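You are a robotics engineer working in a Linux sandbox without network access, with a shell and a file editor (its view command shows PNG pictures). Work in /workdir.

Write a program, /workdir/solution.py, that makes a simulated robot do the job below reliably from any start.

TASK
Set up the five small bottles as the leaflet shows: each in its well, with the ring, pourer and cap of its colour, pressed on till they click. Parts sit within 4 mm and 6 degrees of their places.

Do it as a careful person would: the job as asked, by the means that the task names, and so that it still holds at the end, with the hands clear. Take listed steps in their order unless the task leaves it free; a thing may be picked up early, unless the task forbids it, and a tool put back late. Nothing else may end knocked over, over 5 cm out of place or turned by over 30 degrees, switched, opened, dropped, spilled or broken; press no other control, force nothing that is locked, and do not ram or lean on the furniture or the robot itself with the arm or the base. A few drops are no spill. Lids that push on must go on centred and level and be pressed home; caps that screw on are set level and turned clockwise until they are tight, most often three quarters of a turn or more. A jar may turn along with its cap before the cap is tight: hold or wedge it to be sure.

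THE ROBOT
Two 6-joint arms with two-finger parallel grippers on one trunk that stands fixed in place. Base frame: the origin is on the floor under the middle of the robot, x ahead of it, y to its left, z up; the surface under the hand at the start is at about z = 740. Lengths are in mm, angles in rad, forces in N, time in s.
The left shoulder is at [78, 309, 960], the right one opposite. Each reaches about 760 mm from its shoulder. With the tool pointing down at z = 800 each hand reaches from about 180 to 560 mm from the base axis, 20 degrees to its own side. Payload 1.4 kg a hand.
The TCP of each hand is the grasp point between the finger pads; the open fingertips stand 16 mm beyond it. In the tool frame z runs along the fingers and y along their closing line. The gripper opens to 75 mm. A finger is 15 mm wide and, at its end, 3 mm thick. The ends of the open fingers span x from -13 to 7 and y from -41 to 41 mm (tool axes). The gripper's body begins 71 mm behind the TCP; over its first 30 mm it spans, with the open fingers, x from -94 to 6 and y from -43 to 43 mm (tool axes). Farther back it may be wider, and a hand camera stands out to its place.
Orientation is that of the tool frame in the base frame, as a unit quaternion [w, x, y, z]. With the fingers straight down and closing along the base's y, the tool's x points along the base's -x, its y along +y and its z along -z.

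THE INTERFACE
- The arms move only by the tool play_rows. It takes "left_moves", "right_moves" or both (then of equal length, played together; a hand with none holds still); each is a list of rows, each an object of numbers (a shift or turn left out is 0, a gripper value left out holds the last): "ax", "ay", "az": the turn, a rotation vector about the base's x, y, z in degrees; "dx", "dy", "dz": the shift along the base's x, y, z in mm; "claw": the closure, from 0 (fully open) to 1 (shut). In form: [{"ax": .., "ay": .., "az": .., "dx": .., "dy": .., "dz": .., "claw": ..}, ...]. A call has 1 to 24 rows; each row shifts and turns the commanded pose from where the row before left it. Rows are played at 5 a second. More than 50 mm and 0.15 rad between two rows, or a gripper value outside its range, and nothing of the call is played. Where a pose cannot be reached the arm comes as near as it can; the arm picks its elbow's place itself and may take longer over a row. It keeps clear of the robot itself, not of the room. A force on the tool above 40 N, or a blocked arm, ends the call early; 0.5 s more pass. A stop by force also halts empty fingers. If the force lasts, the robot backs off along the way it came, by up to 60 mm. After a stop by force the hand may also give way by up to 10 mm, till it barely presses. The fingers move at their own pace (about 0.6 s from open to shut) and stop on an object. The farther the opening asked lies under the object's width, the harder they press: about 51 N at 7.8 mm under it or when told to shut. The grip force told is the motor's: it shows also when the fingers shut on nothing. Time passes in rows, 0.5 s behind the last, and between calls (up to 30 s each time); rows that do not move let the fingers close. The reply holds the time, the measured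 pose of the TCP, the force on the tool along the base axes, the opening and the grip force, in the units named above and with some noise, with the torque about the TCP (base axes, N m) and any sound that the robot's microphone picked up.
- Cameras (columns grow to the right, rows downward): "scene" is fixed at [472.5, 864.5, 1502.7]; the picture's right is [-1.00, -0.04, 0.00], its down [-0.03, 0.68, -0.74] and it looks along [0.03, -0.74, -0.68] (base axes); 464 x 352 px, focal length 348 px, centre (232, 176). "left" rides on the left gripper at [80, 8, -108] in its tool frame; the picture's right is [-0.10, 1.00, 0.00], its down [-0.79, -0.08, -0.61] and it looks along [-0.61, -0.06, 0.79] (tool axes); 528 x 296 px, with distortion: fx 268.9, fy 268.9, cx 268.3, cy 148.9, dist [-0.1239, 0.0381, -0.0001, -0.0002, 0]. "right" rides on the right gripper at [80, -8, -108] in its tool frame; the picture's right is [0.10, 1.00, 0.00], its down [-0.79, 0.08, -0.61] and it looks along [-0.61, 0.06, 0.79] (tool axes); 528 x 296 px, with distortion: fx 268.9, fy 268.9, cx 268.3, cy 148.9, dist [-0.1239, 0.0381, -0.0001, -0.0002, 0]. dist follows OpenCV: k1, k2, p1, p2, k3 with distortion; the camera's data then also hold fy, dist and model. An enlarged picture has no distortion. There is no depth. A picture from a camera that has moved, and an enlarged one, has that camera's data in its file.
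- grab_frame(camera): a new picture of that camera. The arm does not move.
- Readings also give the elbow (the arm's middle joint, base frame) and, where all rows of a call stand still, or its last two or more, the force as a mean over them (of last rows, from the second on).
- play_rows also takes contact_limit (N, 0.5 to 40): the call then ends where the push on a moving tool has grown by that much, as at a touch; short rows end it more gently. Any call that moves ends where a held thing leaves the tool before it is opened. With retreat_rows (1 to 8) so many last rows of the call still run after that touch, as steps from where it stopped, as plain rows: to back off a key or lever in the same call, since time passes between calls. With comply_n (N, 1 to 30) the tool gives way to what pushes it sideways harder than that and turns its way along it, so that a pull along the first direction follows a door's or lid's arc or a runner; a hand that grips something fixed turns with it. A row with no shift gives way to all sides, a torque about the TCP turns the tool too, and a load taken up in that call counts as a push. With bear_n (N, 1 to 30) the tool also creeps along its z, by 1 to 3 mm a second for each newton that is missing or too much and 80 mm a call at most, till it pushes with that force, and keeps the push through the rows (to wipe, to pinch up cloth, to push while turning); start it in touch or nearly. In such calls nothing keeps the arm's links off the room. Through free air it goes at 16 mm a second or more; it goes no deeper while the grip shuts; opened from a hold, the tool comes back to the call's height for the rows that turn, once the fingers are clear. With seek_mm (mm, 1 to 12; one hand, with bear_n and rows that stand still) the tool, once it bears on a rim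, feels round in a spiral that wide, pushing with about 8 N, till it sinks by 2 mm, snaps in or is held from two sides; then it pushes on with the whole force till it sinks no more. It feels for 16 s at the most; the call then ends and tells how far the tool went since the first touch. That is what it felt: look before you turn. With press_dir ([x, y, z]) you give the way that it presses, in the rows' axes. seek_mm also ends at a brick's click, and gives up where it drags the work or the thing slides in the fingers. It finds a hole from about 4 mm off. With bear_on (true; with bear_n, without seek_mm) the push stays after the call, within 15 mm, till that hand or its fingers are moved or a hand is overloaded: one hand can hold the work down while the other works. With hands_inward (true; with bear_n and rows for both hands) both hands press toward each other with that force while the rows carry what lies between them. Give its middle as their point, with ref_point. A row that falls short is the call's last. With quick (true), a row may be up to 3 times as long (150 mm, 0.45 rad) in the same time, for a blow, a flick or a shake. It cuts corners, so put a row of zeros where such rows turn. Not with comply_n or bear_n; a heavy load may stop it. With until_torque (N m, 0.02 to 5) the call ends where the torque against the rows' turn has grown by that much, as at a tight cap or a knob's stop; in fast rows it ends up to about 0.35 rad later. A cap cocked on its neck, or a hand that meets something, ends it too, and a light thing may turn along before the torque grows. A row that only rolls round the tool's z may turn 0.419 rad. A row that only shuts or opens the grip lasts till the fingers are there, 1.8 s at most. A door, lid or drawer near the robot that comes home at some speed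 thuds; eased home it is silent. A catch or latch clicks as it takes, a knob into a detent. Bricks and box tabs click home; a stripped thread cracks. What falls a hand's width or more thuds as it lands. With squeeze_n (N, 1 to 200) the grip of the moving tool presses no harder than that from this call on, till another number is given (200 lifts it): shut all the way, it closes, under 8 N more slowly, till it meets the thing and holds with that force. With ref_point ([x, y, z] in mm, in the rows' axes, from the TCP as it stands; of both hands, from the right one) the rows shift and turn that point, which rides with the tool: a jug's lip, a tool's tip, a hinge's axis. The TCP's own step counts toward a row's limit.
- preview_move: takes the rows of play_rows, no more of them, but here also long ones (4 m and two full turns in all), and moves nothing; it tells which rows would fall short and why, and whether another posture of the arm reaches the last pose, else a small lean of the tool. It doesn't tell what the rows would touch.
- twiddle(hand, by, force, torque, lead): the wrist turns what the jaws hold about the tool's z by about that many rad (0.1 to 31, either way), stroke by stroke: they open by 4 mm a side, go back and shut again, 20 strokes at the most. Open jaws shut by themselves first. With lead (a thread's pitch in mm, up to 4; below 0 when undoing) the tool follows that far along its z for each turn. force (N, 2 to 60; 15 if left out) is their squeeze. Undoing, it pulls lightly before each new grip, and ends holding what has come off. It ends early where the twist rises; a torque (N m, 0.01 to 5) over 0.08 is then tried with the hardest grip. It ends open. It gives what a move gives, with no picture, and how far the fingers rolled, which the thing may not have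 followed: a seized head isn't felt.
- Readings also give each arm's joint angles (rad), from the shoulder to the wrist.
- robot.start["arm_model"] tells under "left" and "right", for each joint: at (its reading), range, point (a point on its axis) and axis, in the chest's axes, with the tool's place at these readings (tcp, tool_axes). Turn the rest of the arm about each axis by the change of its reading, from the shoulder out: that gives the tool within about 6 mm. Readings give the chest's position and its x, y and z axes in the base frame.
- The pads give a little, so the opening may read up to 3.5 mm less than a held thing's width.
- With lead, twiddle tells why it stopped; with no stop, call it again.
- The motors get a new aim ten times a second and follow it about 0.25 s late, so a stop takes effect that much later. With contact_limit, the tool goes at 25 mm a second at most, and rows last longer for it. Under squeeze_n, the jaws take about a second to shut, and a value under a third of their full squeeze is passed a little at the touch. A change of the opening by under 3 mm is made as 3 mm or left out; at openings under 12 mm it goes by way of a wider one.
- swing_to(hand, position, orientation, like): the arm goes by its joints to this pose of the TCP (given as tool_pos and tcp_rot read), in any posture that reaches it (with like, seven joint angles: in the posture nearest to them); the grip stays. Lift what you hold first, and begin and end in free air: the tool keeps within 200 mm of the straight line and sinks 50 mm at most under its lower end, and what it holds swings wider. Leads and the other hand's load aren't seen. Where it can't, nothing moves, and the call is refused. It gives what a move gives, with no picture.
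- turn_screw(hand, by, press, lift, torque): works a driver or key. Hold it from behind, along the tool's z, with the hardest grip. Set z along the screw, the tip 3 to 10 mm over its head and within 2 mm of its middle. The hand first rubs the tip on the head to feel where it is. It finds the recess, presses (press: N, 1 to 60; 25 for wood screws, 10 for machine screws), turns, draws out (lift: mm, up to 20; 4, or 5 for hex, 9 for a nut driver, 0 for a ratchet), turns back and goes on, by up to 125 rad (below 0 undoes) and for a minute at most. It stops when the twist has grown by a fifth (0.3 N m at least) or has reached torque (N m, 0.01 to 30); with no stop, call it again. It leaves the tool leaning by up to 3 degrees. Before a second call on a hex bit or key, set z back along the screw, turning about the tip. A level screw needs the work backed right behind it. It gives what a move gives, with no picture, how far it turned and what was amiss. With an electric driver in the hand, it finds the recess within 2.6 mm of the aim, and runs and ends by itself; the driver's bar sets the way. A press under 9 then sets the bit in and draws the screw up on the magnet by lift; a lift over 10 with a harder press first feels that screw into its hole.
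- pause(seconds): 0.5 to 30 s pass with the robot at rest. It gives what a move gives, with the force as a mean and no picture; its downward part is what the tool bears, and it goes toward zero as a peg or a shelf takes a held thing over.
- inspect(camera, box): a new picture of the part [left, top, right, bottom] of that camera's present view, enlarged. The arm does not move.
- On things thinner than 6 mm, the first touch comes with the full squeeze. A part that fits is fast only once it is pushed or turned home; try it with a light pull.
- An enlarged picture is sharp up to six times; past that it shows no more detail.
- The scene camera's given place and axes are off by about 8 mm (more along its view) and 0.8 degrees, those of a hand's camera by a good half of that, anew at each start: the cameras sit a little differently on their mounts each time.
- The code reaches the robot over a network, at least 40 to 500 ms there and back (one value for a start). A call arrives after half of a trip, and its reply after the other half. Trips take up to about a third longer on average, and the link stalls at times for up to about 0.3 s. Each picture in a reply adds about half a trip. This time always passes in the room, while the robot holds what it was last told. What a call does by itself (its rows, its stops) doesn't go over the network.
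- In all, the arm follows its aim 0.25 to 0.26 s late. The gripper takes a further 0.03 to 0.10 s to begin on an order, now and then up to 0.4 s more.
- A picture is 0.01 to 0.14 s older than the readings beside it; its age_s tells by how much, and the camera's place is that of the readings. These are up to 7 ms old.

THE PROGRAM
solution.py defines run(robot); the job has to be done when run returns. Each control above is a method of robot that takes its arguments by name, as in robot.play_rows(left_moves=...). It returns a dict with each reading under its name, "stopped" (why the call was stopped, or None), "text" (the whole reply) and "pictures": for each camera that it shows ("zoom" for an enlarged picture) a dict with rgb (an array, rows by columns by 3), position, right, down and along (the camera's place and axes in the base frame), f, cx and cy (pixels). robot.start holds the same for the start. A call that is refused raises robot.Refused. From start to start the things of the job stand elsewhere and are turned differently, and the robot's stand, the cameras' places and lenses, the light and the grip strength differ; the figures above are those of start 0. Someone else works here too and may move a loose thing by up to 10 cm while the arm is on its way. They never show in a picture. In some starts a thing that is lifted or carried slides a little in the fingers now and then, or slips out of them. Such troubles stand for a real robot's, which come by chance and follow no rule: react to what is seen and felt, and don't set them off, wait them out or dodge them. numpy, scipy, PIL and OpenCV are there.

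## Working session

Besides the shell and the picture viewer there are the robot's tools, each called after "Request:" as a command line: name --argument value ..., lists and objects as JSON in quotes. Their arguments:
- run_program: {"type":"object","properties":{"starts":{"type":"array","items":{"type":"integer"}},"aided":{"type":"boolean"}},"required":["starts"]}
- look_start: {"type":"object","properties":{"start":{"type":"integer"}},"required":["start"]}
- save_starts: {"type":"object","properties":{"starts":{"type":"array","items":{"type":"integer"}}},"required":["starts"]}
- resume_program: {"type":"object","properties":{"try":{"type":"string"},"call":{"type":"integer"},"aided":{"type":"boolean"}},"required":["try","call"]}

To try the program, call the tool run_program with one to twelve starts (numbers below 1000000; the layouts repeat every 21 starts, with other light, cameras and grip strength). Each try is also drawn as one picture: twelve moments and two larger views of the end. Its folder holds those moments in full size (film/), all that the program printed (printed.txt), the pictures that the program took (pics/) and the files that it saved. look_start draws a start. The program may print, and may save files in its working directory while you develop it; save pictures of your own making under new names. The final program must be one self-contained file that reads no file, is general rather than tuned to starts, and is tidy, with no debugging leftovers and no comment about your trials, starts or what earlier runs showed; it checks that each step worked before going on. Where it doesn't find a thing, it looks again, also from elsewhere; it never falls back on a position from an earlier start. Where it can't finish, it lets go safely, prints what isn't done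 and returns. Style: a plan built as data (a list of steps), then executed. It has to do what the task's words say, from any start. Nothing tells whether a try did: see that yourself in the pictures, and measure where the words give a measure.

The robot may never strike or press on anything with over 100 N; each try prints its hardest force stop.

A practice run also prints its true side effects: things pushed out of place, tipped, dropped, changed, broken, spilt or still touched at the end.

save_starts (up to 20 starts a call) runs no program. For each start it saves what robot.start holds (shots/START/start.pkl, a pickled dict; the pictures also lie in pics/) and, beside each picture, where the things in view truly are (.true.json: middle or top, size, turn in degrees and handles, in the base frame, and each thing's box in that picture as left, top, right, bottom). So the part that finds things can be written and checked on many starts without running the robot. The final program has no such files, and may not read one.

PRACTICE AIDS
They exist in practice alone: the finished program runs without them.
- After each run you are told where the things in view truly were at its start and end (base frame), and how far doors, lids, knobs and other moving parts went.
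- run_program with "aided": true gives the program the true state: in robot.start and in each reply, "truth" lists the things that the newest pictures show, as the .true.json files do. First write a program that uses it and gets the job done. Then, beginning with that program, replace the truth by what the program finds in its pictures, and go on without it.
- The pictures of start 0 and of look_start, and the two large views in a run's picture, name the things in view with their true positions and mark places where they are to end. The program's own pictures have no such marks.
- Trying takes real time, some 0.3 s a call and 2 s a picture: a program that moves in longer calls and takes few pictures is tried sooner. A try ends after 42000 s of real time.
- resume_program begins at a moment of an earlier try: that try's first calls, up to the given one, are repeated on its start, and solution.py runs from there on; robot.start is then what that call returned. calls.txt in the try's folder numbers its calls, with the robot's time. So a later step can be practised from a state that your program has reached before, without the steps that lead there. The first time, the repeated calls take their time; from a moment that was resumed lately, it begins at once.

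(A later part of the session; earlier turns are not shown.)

```bash
cd /workdir && cat src/a_geometry.py src/b_arm.py
```

```text
"""Sets up five small bottles in their rack, each with the ring, pourer and cap of its colour."""
import os

os.environ.setdefault('OMP_NUM_THREADS', '1')
os.environ.setdefault('OPENBLAS_NUM_THREADS', '1')

import itertools
from collections import Counter
from contextlib import suppress
from dataclasses import dataclass, replace
from functools import cached_property

import cv2
import numpy as np
from scipy import ndimage, optimize
from scipy.spatial.transform import Rotation

# ---------------------------------------------------------------- geometry (mm, rad, N)

DEG = np.pi / 180
UP = np.array([0.0, 0.0, 1.0])
TABLE, RACK_TOP, BLOCK_TOP, WELL_FLOOR, WELL_PITCH = 740.0, 766.0, 768.0, 745.5, 72.0


class Trouble(Exception):
    """An attempt did not work out; the step may be tried again."""


class Moved(Trouble):
    """A part is not where it was thought to be."""


class Blocked(Trouble):
    """A step cannot be taken while the other things lie as they do."""


def norm(v):
    return float(np.linalg.norm(v))


def unit(v):
    return np.asarray(v, float) / (norm(v) + 1e-12)


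def rot(vector):
    return cv2.Rodrigues(np.asarray(vector, float))[0]


def rotvec(matrix):
    return Rotation.from_matrix(matrix).as_rotvec()


def rot_x(a):
    c, s = np.cos(a), np.sin(a)
    return np.array([[1, 0, 0], [0, c, -s], [0, s, c]])


def rot_y(a):
    c, s = np.cos(a), np.sin(a)
    return np.array([[c, 0, s], [0, 1, 0], [-s, 0, c]])


def rot_z(a):
    c, s = np.cos(a), np.sin(a)
    return np.array([[c, -s, 0], [s, c, 0], [0, 0, 1]])


def pose(rotation, position):
    frame = np.eye(4)
    frame[:3, :3], frame[:3, 3] = rotation, position
    return frame


def inverse(frame):
    return pose(frame[:3, :3].T, -frame[:3, :3].T @ frame[:3, 3])


def apply(frame, points):
    return np.asarray(points, float) @ frame[:3, :3].T + frame[:3, 3]


def shifted(frame, shift):
    return pose(frame[:3, :3], frame[:3, 3] + shift)


def backed(tool, distance):
    return shifted(tool, -distance * tool[:3, 2])


def between(a, b, share):
    turn = rot(rotvec(b[:3, :3] @ a[:3, :3].T) * share)
    return pose(turn @ a[:3, :3], a[:3, 3] + (b[:3, 3] - a[:3, 3]) * share)


def angle(a, b):
    return float(np.arccos(np.clip(unit(a) @ unit(b), -1, 1)))


def triad(first, second):
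    third = unit(np.cross(first, second))
    return np.column_stack([first, np.cross(third, first), third])


def heading(v):
    return float(np.arctan2(v[1], v[0]))


def level(azimuth):
    return np.array([np.cos(azimuth), np.sin(azimuth), 0.0])


def wrap(a):
    return (a + np.pi) % (2 * np.pi) - np.pi


def tool_axes(azimuth, tilt, roll=0.0):
    """Fingers down, then tilted towards the azimuth, then rolled about their own length."""
    return rot_z(azimuth) @ rot_y(-tilt) @ np.diag([-1.0, 1.0, -1.0]) @ rot_z(roll)
# ---------------------------------------------------------------- the arms

SIDES = {'left': 1, 'right': -1}
JOINT_MIN = np.array([-2.583, -1.535, 0.35, -1.535, 0.035, -2.059])
JOINT_MAX = np.array([3.019, 2.059, 3.054, 1.535, 3.106, 2.059])
STIFFNESS = np.array([80e3, 80e3, 80e3, 10e3, 10e3, 10e3])      # N mm / rad
LINK_WEIGHTS = np.array([14.4, 9.6, 4.5, 3.9, 6.9])
UPPER_ARM, FOREARM, ELBOW_KINK = 264.0, np.hypot(245, 60), np.arctan2(60, 245)
PARK = np.array([-55, -15, 104, 66, 90, 0]) * DEG
FULL_GAP = 75.0
SLACK = np.array([1, 1, 4, 1, 1, 1])        # The elbow needs more, as it is hard to command when nearly straight.


def arm_foot(side):
    return np.array([60.0, 300.0 * side, 919.1])


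def chain(side, q):
    """The tool's frame, and a point on each joint's axis with that axis, as designed."""
    r1 = rot_z(-side * q[0])
    r2 = r1 @ rot_y(q[1])
    r3 = r1 @ rot_y(q[1] + q[2] - np.pi / 2)
    r4 = r1 @ rot_y(q[1] + q[2] + q[3] - np.pi / 2)
    r5 = r4 @ rot_z(side * (q[4] - np.pi / 2))
    r6 = r5 @ rot_x(-side * q[5])
    points = np.cumsum([arm_foot(side), r1 @ (20, 0, 40.9), r2[:, 2] * 264, r3 @ (245, 0, 60),
                        r4[:, 0] * 74, (0, 0, 0)], axis=0)
    axes = np.array([-side * UP, r1[:, 1], r1[:, 1], r1[:, 1], side * r4[:, 2], -side * r5[:, 0]])
    return pose(r6[:, ::-1] * (-1, 1, 1), points[4] + r6 @ (166.3, 0, -44)), points, axes


def jacobian(side, q, point=(0, 0, 0)):
    """Motion of a point of the tool (rows 0-2) and the tool's turn (rows 3-5) for each joint."""
    tool, points, axes = chain(side, q)
    return np.vstack([np.cross(axes, apply(tool, point) - points).T, axes.T])


def own_weight_torque(side, q):
    tool, points, axes = chain(side, q)
    centres = np.vstack([(points[1:4] + points[2:5]) / 2, apply(tool, [(-44, 0, -150), (-44, 0, -100)])])
    arms = centres[None] - points[:, None]
    torque = (arms[..., 0] * axes[:, 1:2] - arms[..., 1] * axes[:, :1]) * LINK_WEIGHTS
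    return np.triu(torque, -1).sum(axis=1)


def wrist_place(q):
    """How far out from the shoulder, and how far above it, the wrist's first joint is."""
    bent = q[1] + q[2] - ELBOW_KINK
    return UPPER_ARM * np.array([np.sin(q[1]), np.cos(q[1])]) + FOREARM * np.array([np.sin(bent), np.cos(bent)])


def shoulder_and_elbow(out, high):
    """Inverse of wrist_place() with the elbow up; None beyond reach."""
    cosine = (out ** 2 + high ** 2 - UPPER_ARM ** 2 - FOREARM ** 2) / (2 * UPPER_ARM * FOREARM)
    if abs(cosine) > 1:
        return None
    bend = np.arccos(cosine)
    return np.arctan2(out, high) - np.arctan2(FOREARM * np.sin(bend), UPPER_ARM + FOREARM * cosine), bend + ELBOW_KINK


def stretched(q):
    """With a nearly straight elbow, the hand may be a finger's width off what the calibration says."""
    return q[2] < 52 * DEG


def apart(a, b):
    """How far two poses differ, in mm; a turn counts by the way of a point a forearm's length off."""
    return max(norm(b[:3, 3] - a[:3, 3]), 330 * norm(rotvec(b[:3, :3] @ a[:3, :3].T)))


def joints_for(side, tool):
    """Inverse of chain(); None beyond reach."""
    wrist = apply(tool, (-44, 0, -166.3)) - (60, 300 * side, 960)
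    azimuth = heading(wrist)
    local = rot_z(-azimuth) @ tool[:3, :3]
    yaw = np.arcsin(np.clip(local[1, 2], -1, 1))
    pitch = np.arctan2(-local[2, 2], local[0, 2])
    rest = (rot_y(pitch) @ rot_z(yaw)).T @ local
    angles = shoulder_and_elbow(np.hypot(wrist[0], wrist[1]) - 20 - 74 * np.cos(pitch), wrist[2] + 74 * np.sin(pitch))
    if angles is None:
        return None
    shoulder, elbow = angles
    return np.array([-side * azimuth, shoulder, elbow, pitch - shoulder - elbow + np.pi / 2,
                     np.pi / 2 + side * yaw, -side * np.arctan2(rest[2, 1], rest[1, 1])])


class Build:
    """How one arm and its camera differ from the design; the numbers are fitted to pictures."""
    ZEROS, GIVE, BASE, MOUNT = slice(0, 6), slice(6, 10), slice(10, 16), slice(16, 22)
    USUAL = np.r_[0, 0, 0.4, 0, 0, 0, np.array([0.05, 0.0, 0.28, 1.0]) / 1e3, 0, 0, 0, 0, -0.8, np.zeros(7)] * DEG
    SPREAD = np.r_[np.array([0.5, 1, 1.5, 3, 3, 3]) * DEG, np.array([0.03, 0.1, 0.3, 0.4]) * DEG / 1e3,
                   [6, 6, 3], np.array([0.5, 1, 0.3]) * DEG, [0.6, 0.3, 0.7], np.array([0.4, 0.4, 0.3]) * DEG]

    def __init__(self, side, numbers):
        self.side, self.numbers = side, numbers
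        base, shift = self.numbers[self.BASE], self.numbers[self.MOUNT]
        turn = rot(base[3:])
        self.base = pose(turn, arm_foot(side) + base[:3] - turn @ arm_foot(side))
        self.mount_error = pose(rot(shift[3:]), shift[:3])

    def bend(self, q, torque):
        """How far the links stand from the readings, under their weight and an extra torque."""
        return self.numbers[self.ZEROS] + np.r_[0, self.numbers[self.GIVE], 0] * (own_weight_torque(self.side, q) + torque)

    def tool(self, q, torque=0.0):
        """Where the tool truly is at these readings."""
        return self.base @ chain(self.side, q + self.bend(q, torque))[0]


class Arm:
    """One arm, driven joint by joint so that friction and load can be allowed for."""

    def __init__(self, robot, name):
        self.robot, self.name, self.side = robot, name, SIDES[name]
        self.held, self.weight = None, 0.0      # the part in the fingers, in the tool's frame, and what they bear
        self.lag_error = np.zeros((2, 6))
        self.sounds = ''
        self.read(robot.start)
        self.aim = chain(self.side, self.q)[0]  # the commanded pose
        self.hindered = False                   # if so, that pose is known only roughly
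        self.usual = Build.USUAL.copy()
        self.build = Build(self.side, self.usual)
        self.lens = Lens(robot.start['pictures'][name])
        self.mount = inverse(self.aim) @ camera_frame(robot.start['pictures'][name])
        self.gains = np.ones(3, np.float32)

    def read(self, reply, turned=True):
        """Takes over a reply's readings; the joint angles are refined by the finer tool reading.

        While the first joint is not driven, its reading only wanders in the play of its gear."""
        q = np.delete(np.array(reply[self.name + '_joint angles'], float), 2)
        w, x, y, z = reply[self.name + '_tcp_rot']
        tool = chain(self.side, q)[0]
        off = np.r_[reply[self.name + '_tool_pos'] - tool[:3, 3],
                    rotvec(Rotation.from_quat([x, y, z, w]).as_matrix() @ tool[:3, :3].T)]
        trust = np.repeat([1 / 0.08, 1 / 0.001], 3)
        slopes = jacobian(self.side, q) * trust[:, None]
        self.reading = q + np.linalg.solve(slopes.T @ slopes + np.eye(6) / 0.0006 ** 2, slopes.T @ (off * trust))
        steady = not turned and abs(self.reading[0] - self.q[0]) < 0.3 * DEG
        self.q = np.r_[self.q[0] if steady else self.reading[0], self.reading[1:]]
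        self.gap = float(reply[self.name + '_finger_gap'])
        self.sounds += ''.join(line for line in reply.get('text', '').splitlines() if line.startswith('heard'))

    def load_torque(self, q):
        return -self.weight * jacobian(self.side, q, self.held.middle)[2] if self.weight else np.zeros(6)

    def tool_at(self, q):
        return self.build.tool(q, self.load_torque(q))

    @property
    def tool(self):
        return self.tool_at(self.q)

    @property
    def parked(self):
        return np.abs(self.q - PARK).max() < 0.2

    @property
    def camera_in_tool(self):
        return self.build.mount_error @ self.mount

    @property
    def outward(self):
        """The level direction of the plane in which the arm bends."""
        return self.build.base[:3, :3] @ level(-self.side * (self.q[0] + self.build.numbers[0]))

    def solve(self, tool, margin=0.05, rounds=2):
        """The readings at which the tool is truly at this pose; None if they are out of range."""
        links = joints_for(self.side, inverse(self.build.base) @ tool)
        if links is None:
            return None
        q = links - self.build.numbers[Build.ZEROS]
        for _ in range(rounds):
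            q = links - self.build.bend(q, self.load_torque(q))
        return q if np.all((q > JOINT_MIN + margin * SLACK) & (q < JOINT_MAX - margin)) else None

    def lags(self, q):
        """How far each command must lead its joint to move it backwards (row 0) or forwards (row 1)."""
        load = self.load_torque(q)
        torque = np.abs(own_weight_torque(self.side, q) + load) / 1e3
        friction = (np.array([0.3, 0.15, 0.35, 0.35, 0.38, 0.35]) + np.array([0, 0.085, 0.06, 0.08, 0.08, 0]) * torque) * DEG
        return np.array([-friction, friction]) - load / STIFFNESS + self.lag_error

    def command(self, q, direction=0.0):
        """The command that rests the joints at q, or drags them there in the given directions."""
        back, forward = self.lags(q)
        return q + (back + forward) / 2 + direction * (forward - back) / 2

    def send(self, commands, closure=None):
        rows, turned = [], np.abs(np.array(commands)[:, 0] - self.command(self.q)[0]).max() > 0.15 * DEG
        for q in commands:
            goal = chain(self.side, np.clip(q, JOINT_MIN - 0.05 * np.eye(6)[2], JOINT_MAX))[0]
            shift, turn = goal[:3, 3] - self.aim[:3, 3], rotvec(goal[:3, :3] @ self.aim[:3, :3].T)
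            count = int(max(norm(shift) / 48, norm(turn) / 0.145)) + 1
            step = np.r_[shift, turn / DEG] / count
            rows += [dict(zip(('dx', 'dy', 'dz', 'ax', 'ay', 'az'), map(float, step))) for _ in range(count)]
            self.aim = goal
        if closure is not None:
            rows.append({'claw': float(closure)})
        for first in range(0, len(rows), 24):
            reply = self.robot.play_rows(**{self.name + '_moves': rows[first:first + 24]})
            self.read(reply, turned)
            if reply['stopped']:
                self.aim = chain(self.side, self.reading)[0]
                self.give_up(f"was stopped: {reply['stopped']}")
            if 'out of reach' in reply['text']:
                self.restart()
                self.give_up('fell short')

    def give_up(self, why):
        self.hindered = True
        raise Trouble(f'the {self.name} arm {why}')

    def restart(self):
        """Gives an absolute command, the present pose, after which relative rows are exact again."""
        aim = chain(self.side, self.command(self.q))[0]
        x, y, z, w = Rotation.from_matrix(aim[:3, :3]).as_quat().tolist()
        with suppress(self.robot.Refused):
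            self.read(self.robot.swing_to(hand=self.name, position=aim[:3, 3].tolist(), orientation=[w, x, y, z],
                                          like=np.insert(self.q, 2, 0).tolist()))
            self.aim, self.hindered = aim, False

    def follow(self, path, speed=40.0):
        """Runs through a list of joint vectors, with soft ends, at about so many mm a row.

        Only slow moves may touch anything. Fast ones have to arrive, and teach the joints' friction."""
        path = np.array([self.q] + list(path))
        tools = [chain(self.side, q)[0] for q in path]
        lengths = np.cumsum([0] + [max(apart(a, b), 300 * np.abs(qb - qa).max(), 1e-6)
                                   for a, b, qa, qb in zip(tools, tools[1:], path, path[1:])])
        for count in itertools.count(1):
            steps = np.minimum(np.minimum(np.arange(1, count + 1), np.arange(count, 0, -1)) / 3, 1)
            if steps.sum() * speed >= lengths[-1]:
                break
        marks = np.cumsum(steps) / steps.sum() * lengths[-1]
        stops = np.array([np.interp(marks, lengths, joint) for joint in path.T]).T
        direction, anchor, commands = np.zeros(6), path[0], []
        for q in stops:
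            moves = np.abs(q - anchor) > 0.1 * DEG
            direction, anchor = np.where(moves, np.sign(q - anchor), direction), np.where(moves, q, anchor)
            commands.append(self.command(q, direction))
        self.send(commands)
        if speed > 10 and apart(tools[-1], chain(self.side, self.q)[0]) > 24:
            self.give_up('did not arrive')
        if speed > 10 and not stretched(self.q):
            miss = np.clip(path[-1] - self.q, -DEG / 2, DEG / 2)
            for joint in np.flatnonzero((np.abs(path[-1] - path[max(0, len(path) - 4)]) > DEG) & (direction != 0)):
                self.lag_error[int(direction[joint] > 0), joint] += 0.25 * miss[joint]

    def line(self, goal, speed=20.0, planar=False):
        """Goes straight to a tool pose; if planar, only the joints that bend the arm in its plane take part."""
        start = self.tool
        count = int(max(norm(goal[:3, 3] - start[:3, 3]) / 15, norm(rotvec(goal[:3, :3] @ start[:3, :3].T)) / 0.08)) + 1
        path = [self.solve(between(start, goal, k / count), 0.0) for k in range(1, count + 1)]
        if path[-1] is None:
            raise Trouble(f'the {self.name} arm cannot go straight there')
        moving = np.array([not planar, True, True, True, not planar, not planar])
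        self.follow([np.where(moving, q, self.q) for q in path if q is not None], speed)

    def rest(self):
        self.send([self.command(self.q)])

    def nudge(self, change):
        """Moves only the joints named by a small change; friction holds the others exactly."""
        self.send([self.command(self.q + change, np.sign(change))])

    def trim(self, error, tolerance, point=(0, 0, 0)):
        """One fine step against a small position error, made with the shoulder and the wrist alone."""
        slopes = jacobian(self.side, self.q, point)[:3, [1, 3, 4]]
        steps = np.linalg.solve(slopes.T @ slopes + 30 ** 2 * np.eye(3), slopes.T @ error)
        effect = np.abs(steps) * np.linalg.norm(slopes, axis=0)
        change = np.zeros(6)
        change[[1, 3, 4]] = np.where(effect >= min(0.6 * tolerance, effect.max()), steps, 0)
        self.nudge(change)

    def settle(self, goal, tolerance):
        """Brings the TCP to within the tolerance of a pose that it is already near."""
        for attempt in range(4):
            tool = self.tool
            error = goal[:3, 3] - tool[:3, 3]
            askew = norm(rotvec(goal[:3, :3] @ tool[:3, :3].T)) > 2 * DEG
            if norm(error) < tolerance and not askew:
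                return
            if norm(error) > 8 and attempt:
                self.give_up('met something')
            if norm(error) > 6 or askew:
                self.line(goal, 10)
            else:
                self.trim(error, tolerance)

    def align(self, goal, point, tolerance):
        """Brings a point of the tool onto the way along which the shoulder would lower it through its goal."""
        for _ in range(8):
            error = apply(goal, point) - apply(self.tool, point)
            way = unit(jacobian(self.side, self.q, point)[:3, 1])
            along = error @ way
            if norm(error) > 12:
                self.give_up('strayed')
            if norm(error - along * way) < tolerance and abs(along) < 4:
                return
            self.trim(error - 0.7 * along * way * (abs(along) < 4), tolerance, point)

    def lowered(self, q, distance):
        """The posture that the shoulder alone, the smoothest way down, makes of q."""
        return q + np.eye(6)[1] * distance / abs(jacobian(self.side, q)[2, 1])

    def set_gap(self, gap):
        self.send([self.command(self.q)], closure=np.clip(1 - gap / FULL_GAP, 0, 1))

    def push(self, q, force, point=(0, 0, 0), rows=2):
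        """Holds posture q against a resistance, with a force at a point of the tool and no other."""
        start = joints_for(self.side, self.aim)
        goal = self.command(q) + jacobian(self.side, q, point)[:3].T @ force / STIFFNESS
        self.send([start + (goal - start) * k / rows for k in range(1, rows + 1)])
```

```bash
cd /workdir && cat src/e_planning.py
```

```text
# ---------------------------------------------------------------- room to move


def finger_balls():
    balls = []
    for z, count in ((14.3, 3), (9, 3), (2, 3), (-7, 3), (-18, 4), (-31, 4), (-46, 5), (-63, 6)):
        radius, heel = np.interp(z, (-71, 16), (8, 1.7)), np.interp(z, (-71, 0, 16), (-94, -13, -2))
        balls += [(x, radius, z, radius) for x in np.linspace(heel + radius, 7 - radius, count)]
    return np.array(balls)


# The hand as balls (x, y, z, radius) in the tool's frame.
FINGER = finger_balls()
PALM = np.array([(x, y, -86, 15) for x in (-79, -56, -32, -9) for y in (-28, 0, 28)]
                + [(x, y, -76, 5) for x in (-89, -44, 1) for y in (-38, 38)]
                + [(-44, 0, -125, 34), (-44, 0, -166, 38), (25, 0, -115, 14), (55, 0, -120, 14)])
MARGIN = 22.0


def hand_balls(arm, gap):
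    finger = FINGER + (0, gap / 2, 0, 0)
    return np.vstack([finger, finger * (1, -1, 1, 1), PALM, (92, 9 * arm.side, -124, 22)])


def part_balls(fit):
    across = triad(fit.axis, (0.31, 0.53, 0.79))
    circle = np.outer(np.cos(FAN[::9]), across[:, 1]) + np.outer(np.sin(FAN[::9]), across[:, 2])
    points = np.vstack([fit.origin + height * fit.axis + (radius - 1) * circle for low, high, radius in SHAPES[fit.kind].solid
                        for height in np.linspace(low + 1, high - 1, 2 + int((high - low) / 25))])
    return np.c_[points, np.ones(len(points))]


def climb(q, top):
    """Postures that raise the wrist straight up to a height above the shoulder, drawing in where it must."""
    out, high = wrist_place(q)
    limit, steps = max(500, np.hypot(out, high) - 0.1), [q]
    for height in np.linspace(high, top, 2 + int((top - high) / 40))[1:]:
        shoulder, elbow = shoulder_and_elbow(min(out, np.sqrt(limit ** 2 - height ** 2)), height)
        pitch = np.clip(q[1:4].sum() - shoulder - elbow, JOINT_MIN[3], max(JOINT_MAX[3] - 0.04, q[3]))
        steps.append(np.r_[q[0], shoulder, elbow, pitch, q[4:]])
    return steps


class Space:
    """The furniture as boxes and the parts as cylinders."""

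    def __init__(self, scene, things):
        self.boxes = [(inverse(frame), np.array(low, float), np.array(high, float)) for frame, low, high in (
            (scene.rack, (-190, -67, -26), (190, 37, 0)), (scene.rack, (-210, -30, -26), (210, 0, -20)),
            (scene.block, (-120, -24, -28), (120, 24, 0)), (np.eye(4), (-80, -440, 805), (174, 440, 880)),
            (scene.leaflet @ pose(rot_x(-25 * DEG), 0), (-220, -5, -50), (220, 150, 305)))]
        columns = [(arm_foot(side), UP, -40, 90, 50) for side in SIDES.values()]
        solids = columns + [(fit.origin, fit.axis, *solid) for fit in things for solid in SHAPES[fit.kind].solid]
        origins, self.axes, low, high, self.radii = map(np.array, zip(*solids))
        self.centres, self.halves = origins + self.axes * (low + high)[:, None] / 2, (high - low) / 2

    def distance(self, points):
        """From each point to the nearest thing but the table, as far as it matters."""
        reach = (self.halves + self.radii + 80)[:, None]
        near = np.all((self.centres > points.min(0) - reach) & (self.centres < points.max(0) + reach), axis=1)
        offsets = points[:, None] - self.centres[near]
        along = np.einsum('pck,ck->pc', offsets, self.axes[near])
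        out = np.sqrt(np.maximum(np.einsum('pck,pck->pc', offsets, offsets) - along ** 2, 0)) - self.radii[near]
        along = np.abs(along) - self.halves[near]
        result = (np.hypot(np.maximum(out, 0), np.maximum(along, 0)) + np.minimum(np.maximum(out, along), 0)).min(1, initial=200)
        for frame, low, high in self.boxes:
            local = apply(frame, points)
            beyond = np.maximum(low - local, local - high)
            result = np.minimum(result, np.linalg.norm(np.maximum(beyond, 0), axis=1) + np.minimum(beyond.max(1), 0))
        return result

    def room(self, arm, postures, gap, held=None):
        """How far the arm, its hand and what that holds are from everything, at each posture."""
        balls = hand_balls(arm, gap) if held is None else np.vstack([hand_balls(arm, gap), part_balls(held)])
        radii = np.r_[balls[:, 3], 42, 38, 38, 38, 39, 34]
        allowance = np.where(radii < 2, 6.0, 0.0)       # Fingertips have to come close to the table.
        points = []
        for q in postures:
            _, (_, _, elbow, wrist, knuckle, _), axes = chain(arm.side, q + arm.build.numbers[Build.ZEROS])
            motor = knuckle + 65 * arm.side * axes[4]
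            links = np.vstack([np.linspace(wrist, elbow, 5)[:4], motor, 0.6 * motor + 0.4 * wrist])
            points.append(np.vstack([apply(arm.tool_at(q), balls[:, :3]), apply(arm.build.base, links)]))
        points = np.array(points)
        distances = self.distance(points.reshape(-1, 3)).reshape(len(points), -1)
        return (np.minimum(distances, points[..., 2] - TABLE + allowance) - radii).min(1)

    def route(self, arm, goal):
        """Postures that take the arm to a goal: directly, or else over the things, no higher than needed."""
        found, base = [], max(wrist_place(arm.q)[1], wrist_place(goal)[1])
        for top in [None] + [top for top in base + np.array([0, 25, 50, 80, 115, 155, 200, 250]) if top < 460]:
            corners = [arm.q, goal] if top is None else climb(arm.q, top) + climb(goal, top)[::-1]
            path = np.vstack([corners[0]] + [np.linspace(a, b, 2 + int(np.abs(b - a).max() / 0.035))[1:]
                                             for a, b in zip(corners, corners[1:])])
            steps = np.r_[0, np.linalg.norm(np.diff([chain(arm.side, q)[0][:3, 3] for q in path], axis=0), axis=1)]
            gone, room = np.cumsum(steps), self.room(arm, path, arm.gap, arm.held)
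            wanted = np.minimum(MARGIN, np.minimum(room[0] + 0.25 * gone, room[-1] + 0.25 * (gone[-1] - gone))) - 1
            if room.min() > min(room[0], room[-1], 3) - 1:
                found.append((np.maximum(wanted - room, 0) ** 2 @ steps + 0.5 * gone[-1], len(found), path[1:]))
                if np.all(room >= wanted):
                    break
        if not found:
            raise Trouble(f'the {arm.name} arm has no free way')
        return min(found)[2]


# ---------------------------------------------------------------- ways to hold a part

@dataclass(frozen=True)
class Grip:
    kind: str
    slant: float        # degrees from the part's axis to the hand; 0 is from above, under 0 is back to front
    height: float       # where on that axis the pads bear
    width: float
    cost: float = 0.0
    fits: bool = False  # whether the part can be put in its place like this
    depth: float = 7.0  # how far beyond the TCP the axis passes
    endwise: int = 0    # 1 or -1 if the pads bear on its ends instead

    @property
    def held(self):
        axis = np.array([0.0, self.endwise, 0] if self.endwise else [-np.sin(self.slant * DEG), 0, -np.cos(self.slant * DEG)])
        return Fit(self.kind, self.depth * UP - self.height * axis, axis)


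def off_flange(slant):
    """How far from a pourer's flange the pads have to bear so that the fingers stay clear of it."""
    return 2.3 + 7 * abs(np.sin(slant * DEG)) + 10 * abs(np.cos(slant * DEG))


GRIPS = ([Grip('bottle', slant, 144, 24, abs(slant - 50) / 30, True, 4) for slant in (30, 40, 50, 60, 70, 80)]
         + [Grip('bottle', slant, 68, 50, 3, depth=2) for slant in (57, 90, 120, -90, -120)]
         + [Grip('ring', slant, 12.5, 37.4, abs(slant - 35) / 40, slant >= 20) for slant in (-35, -20, 0, 10, 20, 30, 40, 48)]
         + [Grip('ring', slant, 12, 37.4, 3, True) for slant in (62, 80)]
         + [Grip('pourer', slant, 4 + off_flange(slant), 21.6, cost, slant < 100, depth) for slant, cost, depth in (
             (25, 1, 9), (40, 1, 8), (74, 0.4, 8), (81, 0, 7), (90, 0.4, 7), (98, 1, 8), (108, 0.5, 8), (128, 1.5, 10.5))]
         + [Grip('pourer', -slant, -off_flange(slant), 16.4, cost) for slant, cost in ((60, 1), (80, 0.6), (108, 0.5), (130, 0.6))]
         + [Grip('cap', slant, 19, 16.8, cost, 0 < slant < 100, depth) for slant, cost, depth in (
             (25, 1, 7), (40, 1, 7), (62, 0.4, 10), (72, 0, 10), (82, 0.2, 10), (92, 0.8, 10), (112, 0.4, 11), (130, 1, 12),
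             (-55, 1, 12), (-72, 0.4, 11), (-92, 0.3, 10), (-116, 0.4, 10))]
         + [Grip('cap', 0, 15.5, 31, 0.8, depth=11, endwise=way) for way in (1, -1)])


@dataclass(frozen=True)
class Seat:
    """How a part goes into its place. Heights are those of its origin."""
    height: float       # when it is home
    mouth: float        # when it first meets the well or the bottle
    guide: str          # the part below, by which it is lined up
    stand_off: tuple    # how far back and how far down the hand has to be to see that guide
    lean: float = 0.0   # towards the arm, so that one edge goes in first
    offset: float = 0.0 # outwards, at the first touch
    width: float = 0.0  # where it is gripped to be pressed home, if it has to be
    clear: float = 0.0  # how high above its origin the fingertips then end


SEATS = {'bottle': Seat(WELL_FLOOR, RACK_TOP, None, (0, 0), -9 * DEG, -2.5),
         'ring': Seat(871.5, 899.5, 'bottle', (70, 0), 8 * DEG, -1.5),
         'pourer': Seat(899.5, 919.5, 'ring', (48, 18), width=21.6, clear=7),
         'cap': Seat(916.5, 940.5, 'pourer', (40, 14), width=16.8, clear=12)}
WEIGHTS = {'bottle': 3.5}
RELAY_COST = 4.0
APPROACH, DRAG = 32.0, 80.0


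def tool_for(held, origin, axis, side):
    """The tool pose that puts a held part at this origin and axis, with the fingers closing along side."""
    turn = triad(axis, side) @ triad(held.axis, (0, 1, 0)).T
    return pose(turn, origin - turn @ held.origin)


def strain(q):
    """How awkward a posture is: stretched, twisted, or near the end of a joint's range."""
    slack = np.minimum(q - JOINT_MIN, JOINT_MAX - q).min()
    return (max(norm(wrist_place(q)) - 480, 0) / 20) ** 2 + (q[4] - np.pi / 2) ** 2 + 0.15 * q[5] ** 2 + max(0.15 - slack, 0) * 8


def squeeze(room, wanted=8.0):
    return np.inf if room < -0.5 else (max(wanted - room, 0) / 4) ** 2


@dataclass
class Hold:
    """A hand at a part, for taking it or for leaving it."""
    cost: float
    arm: Arm = None
    tool: np.ndarray = None
    gap: float = None
    grip: Grip = None

    def __bool__(self):
        return bool(np.isfinite(self.cost))


def cheapest(holds):
    return min(holds, key=lambda hold: hold.cost, default=Hold(np.inf))


def tools_at(arm, held, fit, pivot, loose):
    """Yields (cost, tool) for the ways to hold a part as given. If loose, a lying part may
    also be met a little askew, about the pivot's height; closing the fingers puts it right."""
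    if abs(fit.axis[2]) > 0.75:
        azimuth = heading(fit.origin - arm_foot(arm.side))
        for turn in np.arange(-135, 136, 15) * DEG:
            yield 0.0, tool_for(held, fit.origin, fit.axis, level(azimuth + turn + np.pi / 2))
        return
    point = fit.origin + pivot * fit.axis
    if abs(held.axis[1]) > 0.7:
        for skew, tilt in itertools.product((0, 9, -9, 18, -18) if loose else (0,), (-20, 0, 15, 28, 38, 44, 49)):
            turn = tool_axes(heading(fit.axis) + skew * DEG - np.sign(held.axis[1]) * np.pi / 2, tilt * DEG)
            yield 2.5 * (skew / 18) ** 2, pose(turn, point - turn @ (held.origin + pivot * held.axis))
        return
    skews = (0, 18, -18, 34, -34) if loose and fit.kind != 'bottle' else (0,)
    for skew, lean, sign in itertools.product(skews, (0, 10, -10), (1, -1)):
        axis = rot_z(skew * DEG) @ fit.axis
        tool = tool_for(held, point - pivot * axis, axis, rot(axis * lean * DEG) @ np.cross(UP, axis) * sign)
        if tool[2, 2] < -0.5:
            yield 2.5 * (skew / 18) ** 2 + abs(lean) / 6, backed(tool, abs(lean) / 5)


def before(arm, tool):
    """From where a hand comes to a part: along its fingers or, if that stretches the arm, by the shoulder alone."""
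    q = arm.solve(tool, 0.0)
    return arm.tool_at(arm.lowered(q, -APPROACH)) if q is not None and stretched(q) else backed(tool, APPROACH)


def best_hold(space, arm, held, fit, width, pivot, loose=False, near=None, limit=np.inf):
    """The best way for a hand to come to a part, or to leave it, with its fingers open."""
    reachable = []
    for cost, tool in tools_at(arm, held, fit, pivot, loose):
        q = arm.solve(tool) if cost < limit and (near is None or angle(tool[:3, 1], near[:3, 1]) < 1) else None
        if q is not None:
            reachable.append((cost + strain(q), len(reachable), tool, q))
    best = Hold(np.inf)
    for cost, _, tool, q in sorted(reachable):
        if cost >= min(best.cost, limit):
            break
        postures = [q] + [arm.solve(between(tool, before(arm, tool), share), 0.01) for share in (0.4, 1)]
        plays = [(44, 0)] * (stretched(q) and width < 30 and fit.kind == 'bottle') + [(18, 0), (11, 0.3), (6.5, 1)]
        for play, narrow in plays if all(p is not None for p in postures) else ():
            room = space.room(arm, postures, width + play).min()
            best = cheapest([best, Hold(cost + narrow + squeeze(room, 6), arm, tool, width + play)])
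            if room > 6 or room < -1 - play / 3:
                break
    return best


def leaning(arm, tool, origin, lean):
    """A tool pose turned about a point so that what is upright leans towards the arm."""
    turn = rot(np.cross(level(heading(apply(tool, (-44, 0, -166.3)) - arm_foot(arm.side))), UP) * lean)
    return pose(turn, origin - turn @ origin) @ tool


class Planner:
    """Chooses hands, grips and resting places for one part, among the other things."""

    def __init__(self, scene, key, early=False):
        self.scene, self.key, self.seat = scene, key, SEATS[key[0]]
        self.space = scene.space(key)
        self.later = scene.outlook(key) if early else self.space
        self.place = scene.place(key)
        self.grips = [grip for grip in GRIPS if grip.kind == key[0]]
        self.seatings = {}

    def hover(self, arm, tool, origin, height):
        """The tool's pose before the part goes in, from its pose with the part at home at origin."""
        outward = level(heading(origin - arm_foot(arm.side)))
        lift = self.seat.mouth - self.seat.height + height
        return shifted(leaning(arm, tool, origin, self.seat.lean), lift * UP + self.seat.offset * outward)

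    def standing_off(self, hover, outward):
        back, down = self.seat.stand_off
        return shifted(hover, -back * outward - down * UP)

    def seating(self, arm, held, width):
        """The best way for a hand that holds the part like this to put it in its place."""
        origin, holds = self.place.origin, []
        azimuth = heading(origin - arm_foot(arm.side))
        for turn in np.array([0, 12, -12, 24, -24, 36, -36]) * DEG:
            tool = tool_for(held, origin, UP, level(azimuth + turn + np.pi / 2))
            hover = self.hover(arm, tool, origin, 12)
            postures = [arm.solve(frame, 0.04) for frame in (
                tool, backed(tool, APPROACH), hover, self.standing_off(hover, level(azimuth)))]
            if all(q is not None for q in postures):
                cost = max(map(strain, postures)) + 2 * turn ** 2
                if cost < cheapest(holds).cost:
                    room = self.later.room(arm, postures, width + 14).min()
                    holds.append(Hold(cost + squeeze(room, 10), arm, tool, width + 14))
        return cheapest(holds)

    def grasp(self, arm, grip, fit, space=None, **options):
        hold = best_hold(space or self.space, arm, grip.held, fit, grip.width, grip.height, **options)
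        return replace(hold, cost=hold.cost + grip.cost + self.scene.failures[self.key, arm, grip], grip=grip)

    def direct(self, fit, space=None):
        """The best grasp from which the part can go straight to its place."""
        best = Hold(np.inf)
        for arm, grip in itertools.product(self.scene.arms, sorted(self.grips, key=lambda grip: grip.cost)):
            if grip.fits and grip.cost < best.cost:
                if (arm, grip) not in self.seatings:
                    self.seatings[arm, grip] = self.seating(arm, grip.held, grip.width).cost
                extra = self.seatings[arm, grip]
                if extra + grip.cost < best.cost:
                    hold = self.grasp(arm, grip, fit, space, limit=best.cost - extra - grip.cost)
                    best = cheapest([best, replace(hold, cost=hold.cost + extra)])
        return best

    def grasps(self, fit, space=None):
        """All grasps of the part, best first."""
        holds = [self.grasp(arm, grip, fit, space, loose=True) for arm in self.scene.arms for grip in self.grips]
        return sorted(filter(None, holds), key=lambda hold: hold.cost)

    @cached_property
    def stages(self):
        """Free places on the table, each with the part resting there and what fitting it from there costs."""
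        kind, (xs, ys, edge) = self.key[0], self.scene.table.T
        spots = np.c_[xs, ys, np.full(len(xs), TABLE + 10)]
        free = np.minimum(self.space.distance(spots), self.later.distance(spots))
        need = {'bottle': 25, 'ring': 19, 'pourer': 35, 'cap': 16}[kind]
        costs = (np.maximum(need + 35 - free, 0) / 16) ** 2 + (np.maximum(need + 65 - edge, 0) / 22) ** 2
        costs[(free < need + 8) | (edge < need + 20)] = np.inf
        reach = np.array([np.linalg.norm(spots[:, :2] - arm_foot(arm.side)[:2], axis=1) for arm in self.scene.arms])
        order = costs + ((reach.max(0) - 400).clip(0) / 110) ** 2 + ((reach.min(0) - 380) / 110) ** 2
        chosen = []
        for index in np.argsort(order):
            if len(chosen) < 9 and np.isfinite(order[index]) and all(norm(spots[index] - spots[k]) > 55 for k in chosen):
                chosen.append(index)
        lift, rise = SHAPES[kind].rests[0]
        stages = []
        for index in chosen:
            azimuth = heading(spots[index] - arm_foot(1))
            for turn in [0] if rise == 90 else np.array([0, 35, -35, 70, -70, 105]) * DEG:
                fit = Fit(kind, spots[index], level(azimuth + turn), rest=(TABLE + lift, rise * DEG)).rested(spots[index])
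                stages.append([costs[index], fit, None])
        return stages

    def staging(self, arm, held, width):
        """The best place for a hand to leave the part so that it can be fitted from there: (hold, resting part)."""
        best, resting = Hold(np.inf), None
        for stage in self.stages:
            cost, fit, onward = stage
            if cost >= best.cost:
                continue
            if fit.kind == 'pourer' and 0 < -held.axis[0] < -1.3 * held.axis[2]:
                fit = replace(fit, rest=(TABLE + 14, 24 * DEG)).rested(fit.middle)    # on its stopper and flange
            hold = best_hold(self.space, arm, held, fit, width, SHAPES[fit.kind].middle, limit=best.cost - cost)
            if hold.cost + cost < best.cost:
                if onward is None:
                    onward = stage[2] = min(self.direct(stage[1], self.later).cost, 3 * RELAY_COST)
                if hold.cost + cost + onward < best.cost:
                    best, resting = replace(hold, cost=hold.cost + cost + onward), fit
        return best, resting

    def relay(self, fit, limit=np.inf):
        """The best grasp for moving the part to a better place first."""
        best = Hold(np.inf)
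        for hold in self.grasps(fit)[:6]:
            if hold.cost < min(best.cost, limit):
                onward = self.staging(hold.arm, hold.grip.held, hold.grip.width)[0].cost
                best = cheapest([best, replace(hold, cost=hold.cost + onward)])
        return best

    def dragging(self, fit):
        """The best way to draw a far part nearer with the shut fingertips, set into it or behind it: (hold, end)."""
        hollow, ways = fit.kind == 'ring' and abs(fit.axis[2]) > 0.9, []
        tip, balls = np.array([2.5, 0, 16]), part_balls(fit)[:, :3]
        for arm, swerve in itertools.product(self.scene.arms, np.array([0, 20, -20, 40, -40]) * DEG):
            azimuth = heading(fit.middle - arm_foot(arm.side))
            outward, pull = level(azimuth), -DRAG * level(azimuth + swerve)
            track = self.space.distance(np.vstack([balls + share * pull for share in (0.3, 0.65, 1)])).min()
            behind = 0 if hollow else ((balls - fit.middle) @ outward).max() + 3
            for short, tilt, roll in itertools.product((0, 5, 10), range(35, 64, 4), np.array([90, -90]) * DEG):
                point = np.r_[(fit.middle + (behind - short) * outward)[:2], TABLE + 7 + short / 2]
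                first, last = tool_axes(azimuth, tilt * DEG, roll), tool_axes(azimuth, (tilt - 12) * DEG, roll)
                start, end = pose(first, point - first @ tip), pose(last, point + pull - last @ tip)
                postures = [arm.solve(frame, 0.02) for frame in (start, shifted(start, 28 * UP), between(start, end, 0.5), end)]
                cost = tilt / 30 + short / 3 + 4 * swerve ** 2 + squeeze(max(track, 0), 12)
                if all(q is not None for q in postures) and (not ways or cost < min(ways)[0]):
                    cost += squeeze(self.space.room(arm, postures, 0).min(), 6)
                    ways.append((cost, len(ways), Hold(cost, arm, start, 0), end))
        return min(ways, default=(Hold(np.inf), None))[-2:]

    def pressing(self, fit):
        """The best hold from above for pressing the part home, with the force that the wrist allows there."""
        holds = []
        for arm, slant, turn in itertools.product(self.scene.arms, range(14, 54, 2), np.array([0, 20, -20]) * DEG):
            sine, cosine = np.sin(slant * DEG), np.cos(slant * DEG)
            grip = Grip(fit.kind, slant, self.seat.clear + 6 * cosine + 7 * sine, self.seat.width, depth=10)
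            azimuth = heading(fit.origin - arm_foot(arm.side)) + turn
            tool = tool_for(grip.held, fit.origin, UP, level(azimuth + np.pi / 2))
            postures = [arm.solve(frame, 0.04) for frame in (tool, shifted(tool, 5 * UP - APPROACH * level(azimuth)))]
            if all(q is not None for q in postures):
                lever = np.abs(jacobian(arm.side, postures[0], (0, 0, grip.depth))[2, 3:]).max()
                cost = max(lever - 75, 0) / 15 + strain(postures[0]) + 0.7 * arm.parked \
                    + self.scene.failures[self.key, arm, 'press']
                if cost < cheapest(holds).cost:
                    room = self.space.room(arm, postures, grip.width + 16).min()
                    holds.append(Hold(cost + squeeze(room, 5), arm, tool, grip.width + 16, grip))
        return cheapest(holds)

    def viewing(self, arm, fit, tool):
        """A posture near a tool pose from which the hand's camera has a free view of the part."""
        camera, found = arm.camera_in_tool[:3, 3], []
        azimuth = heading(fit.origin - arm_foot(arm.side))
        far = 260 if fit.kind == 'bottle' else 205
        turns = [rot(np.cross(UP, level(azimuth)) * pitch * DEG) @ tool[:3, :3] for pitch in (0, 18, -18, 36)]
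        turns += [tool_axes(azimuth + yaw * DEG, tilt * DEG) for yaw in (0, 30, -30) for tilt in (-20, 0, 20, 40, 60)]
        options = [(norm(rotvec(turn @ tool[:3, :3].T)) * 2 + extra / 60 + (ray != 22) * 0.3, turn, extra, ray * DEG)
                   for turn in turns for extra in (0, 50, 110) for ray in (22, 17)]
        for cost, turn, extra, ray in sorted(options, key=lambda option: option[0]):
            if found and cost > min(found)[0]:
                break
            spot = camera * (1, 0, 1) + (far + extra) * np.array([-np.sin(ray), 0, np.cos(ray)])
            frame = pose(turn, fit.middle - turn @ spot)
            q = arm.solve(frame)
            room = -np.inf if q is None else min(self.space.room(arm, [q], FULL_GAP)[0],
                                                 Space(self.scene, [fit]).room(arm, [q], FULL_GAP)[0])
            if room > 8:
                shares = np.linspace(0.15, 0.9, 14)
                sight = self.space.distance(fit.middle + np.outer(shares, apply(frame, camera) - fit.middle))
                hidden = np.maximum((1 - shares) * (35 if fit.kind == 'bottle' else 18) - sight, 0).max()
                flat = max(turn[2] @ unit(spot - camera) + 0.4, 0) if fit.origin[2] < 800 else 0
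                found.append((cost + hidden / 5 + squeeze(room, 20) / 3 + 3 * flat + 0.3 * strain(q) + 3 * stretched(q),
                              len(found), q))
        if not found:
            raise Trouble(f'the {arm.name} hand can get no view of it')
        return min(found)[2]
```

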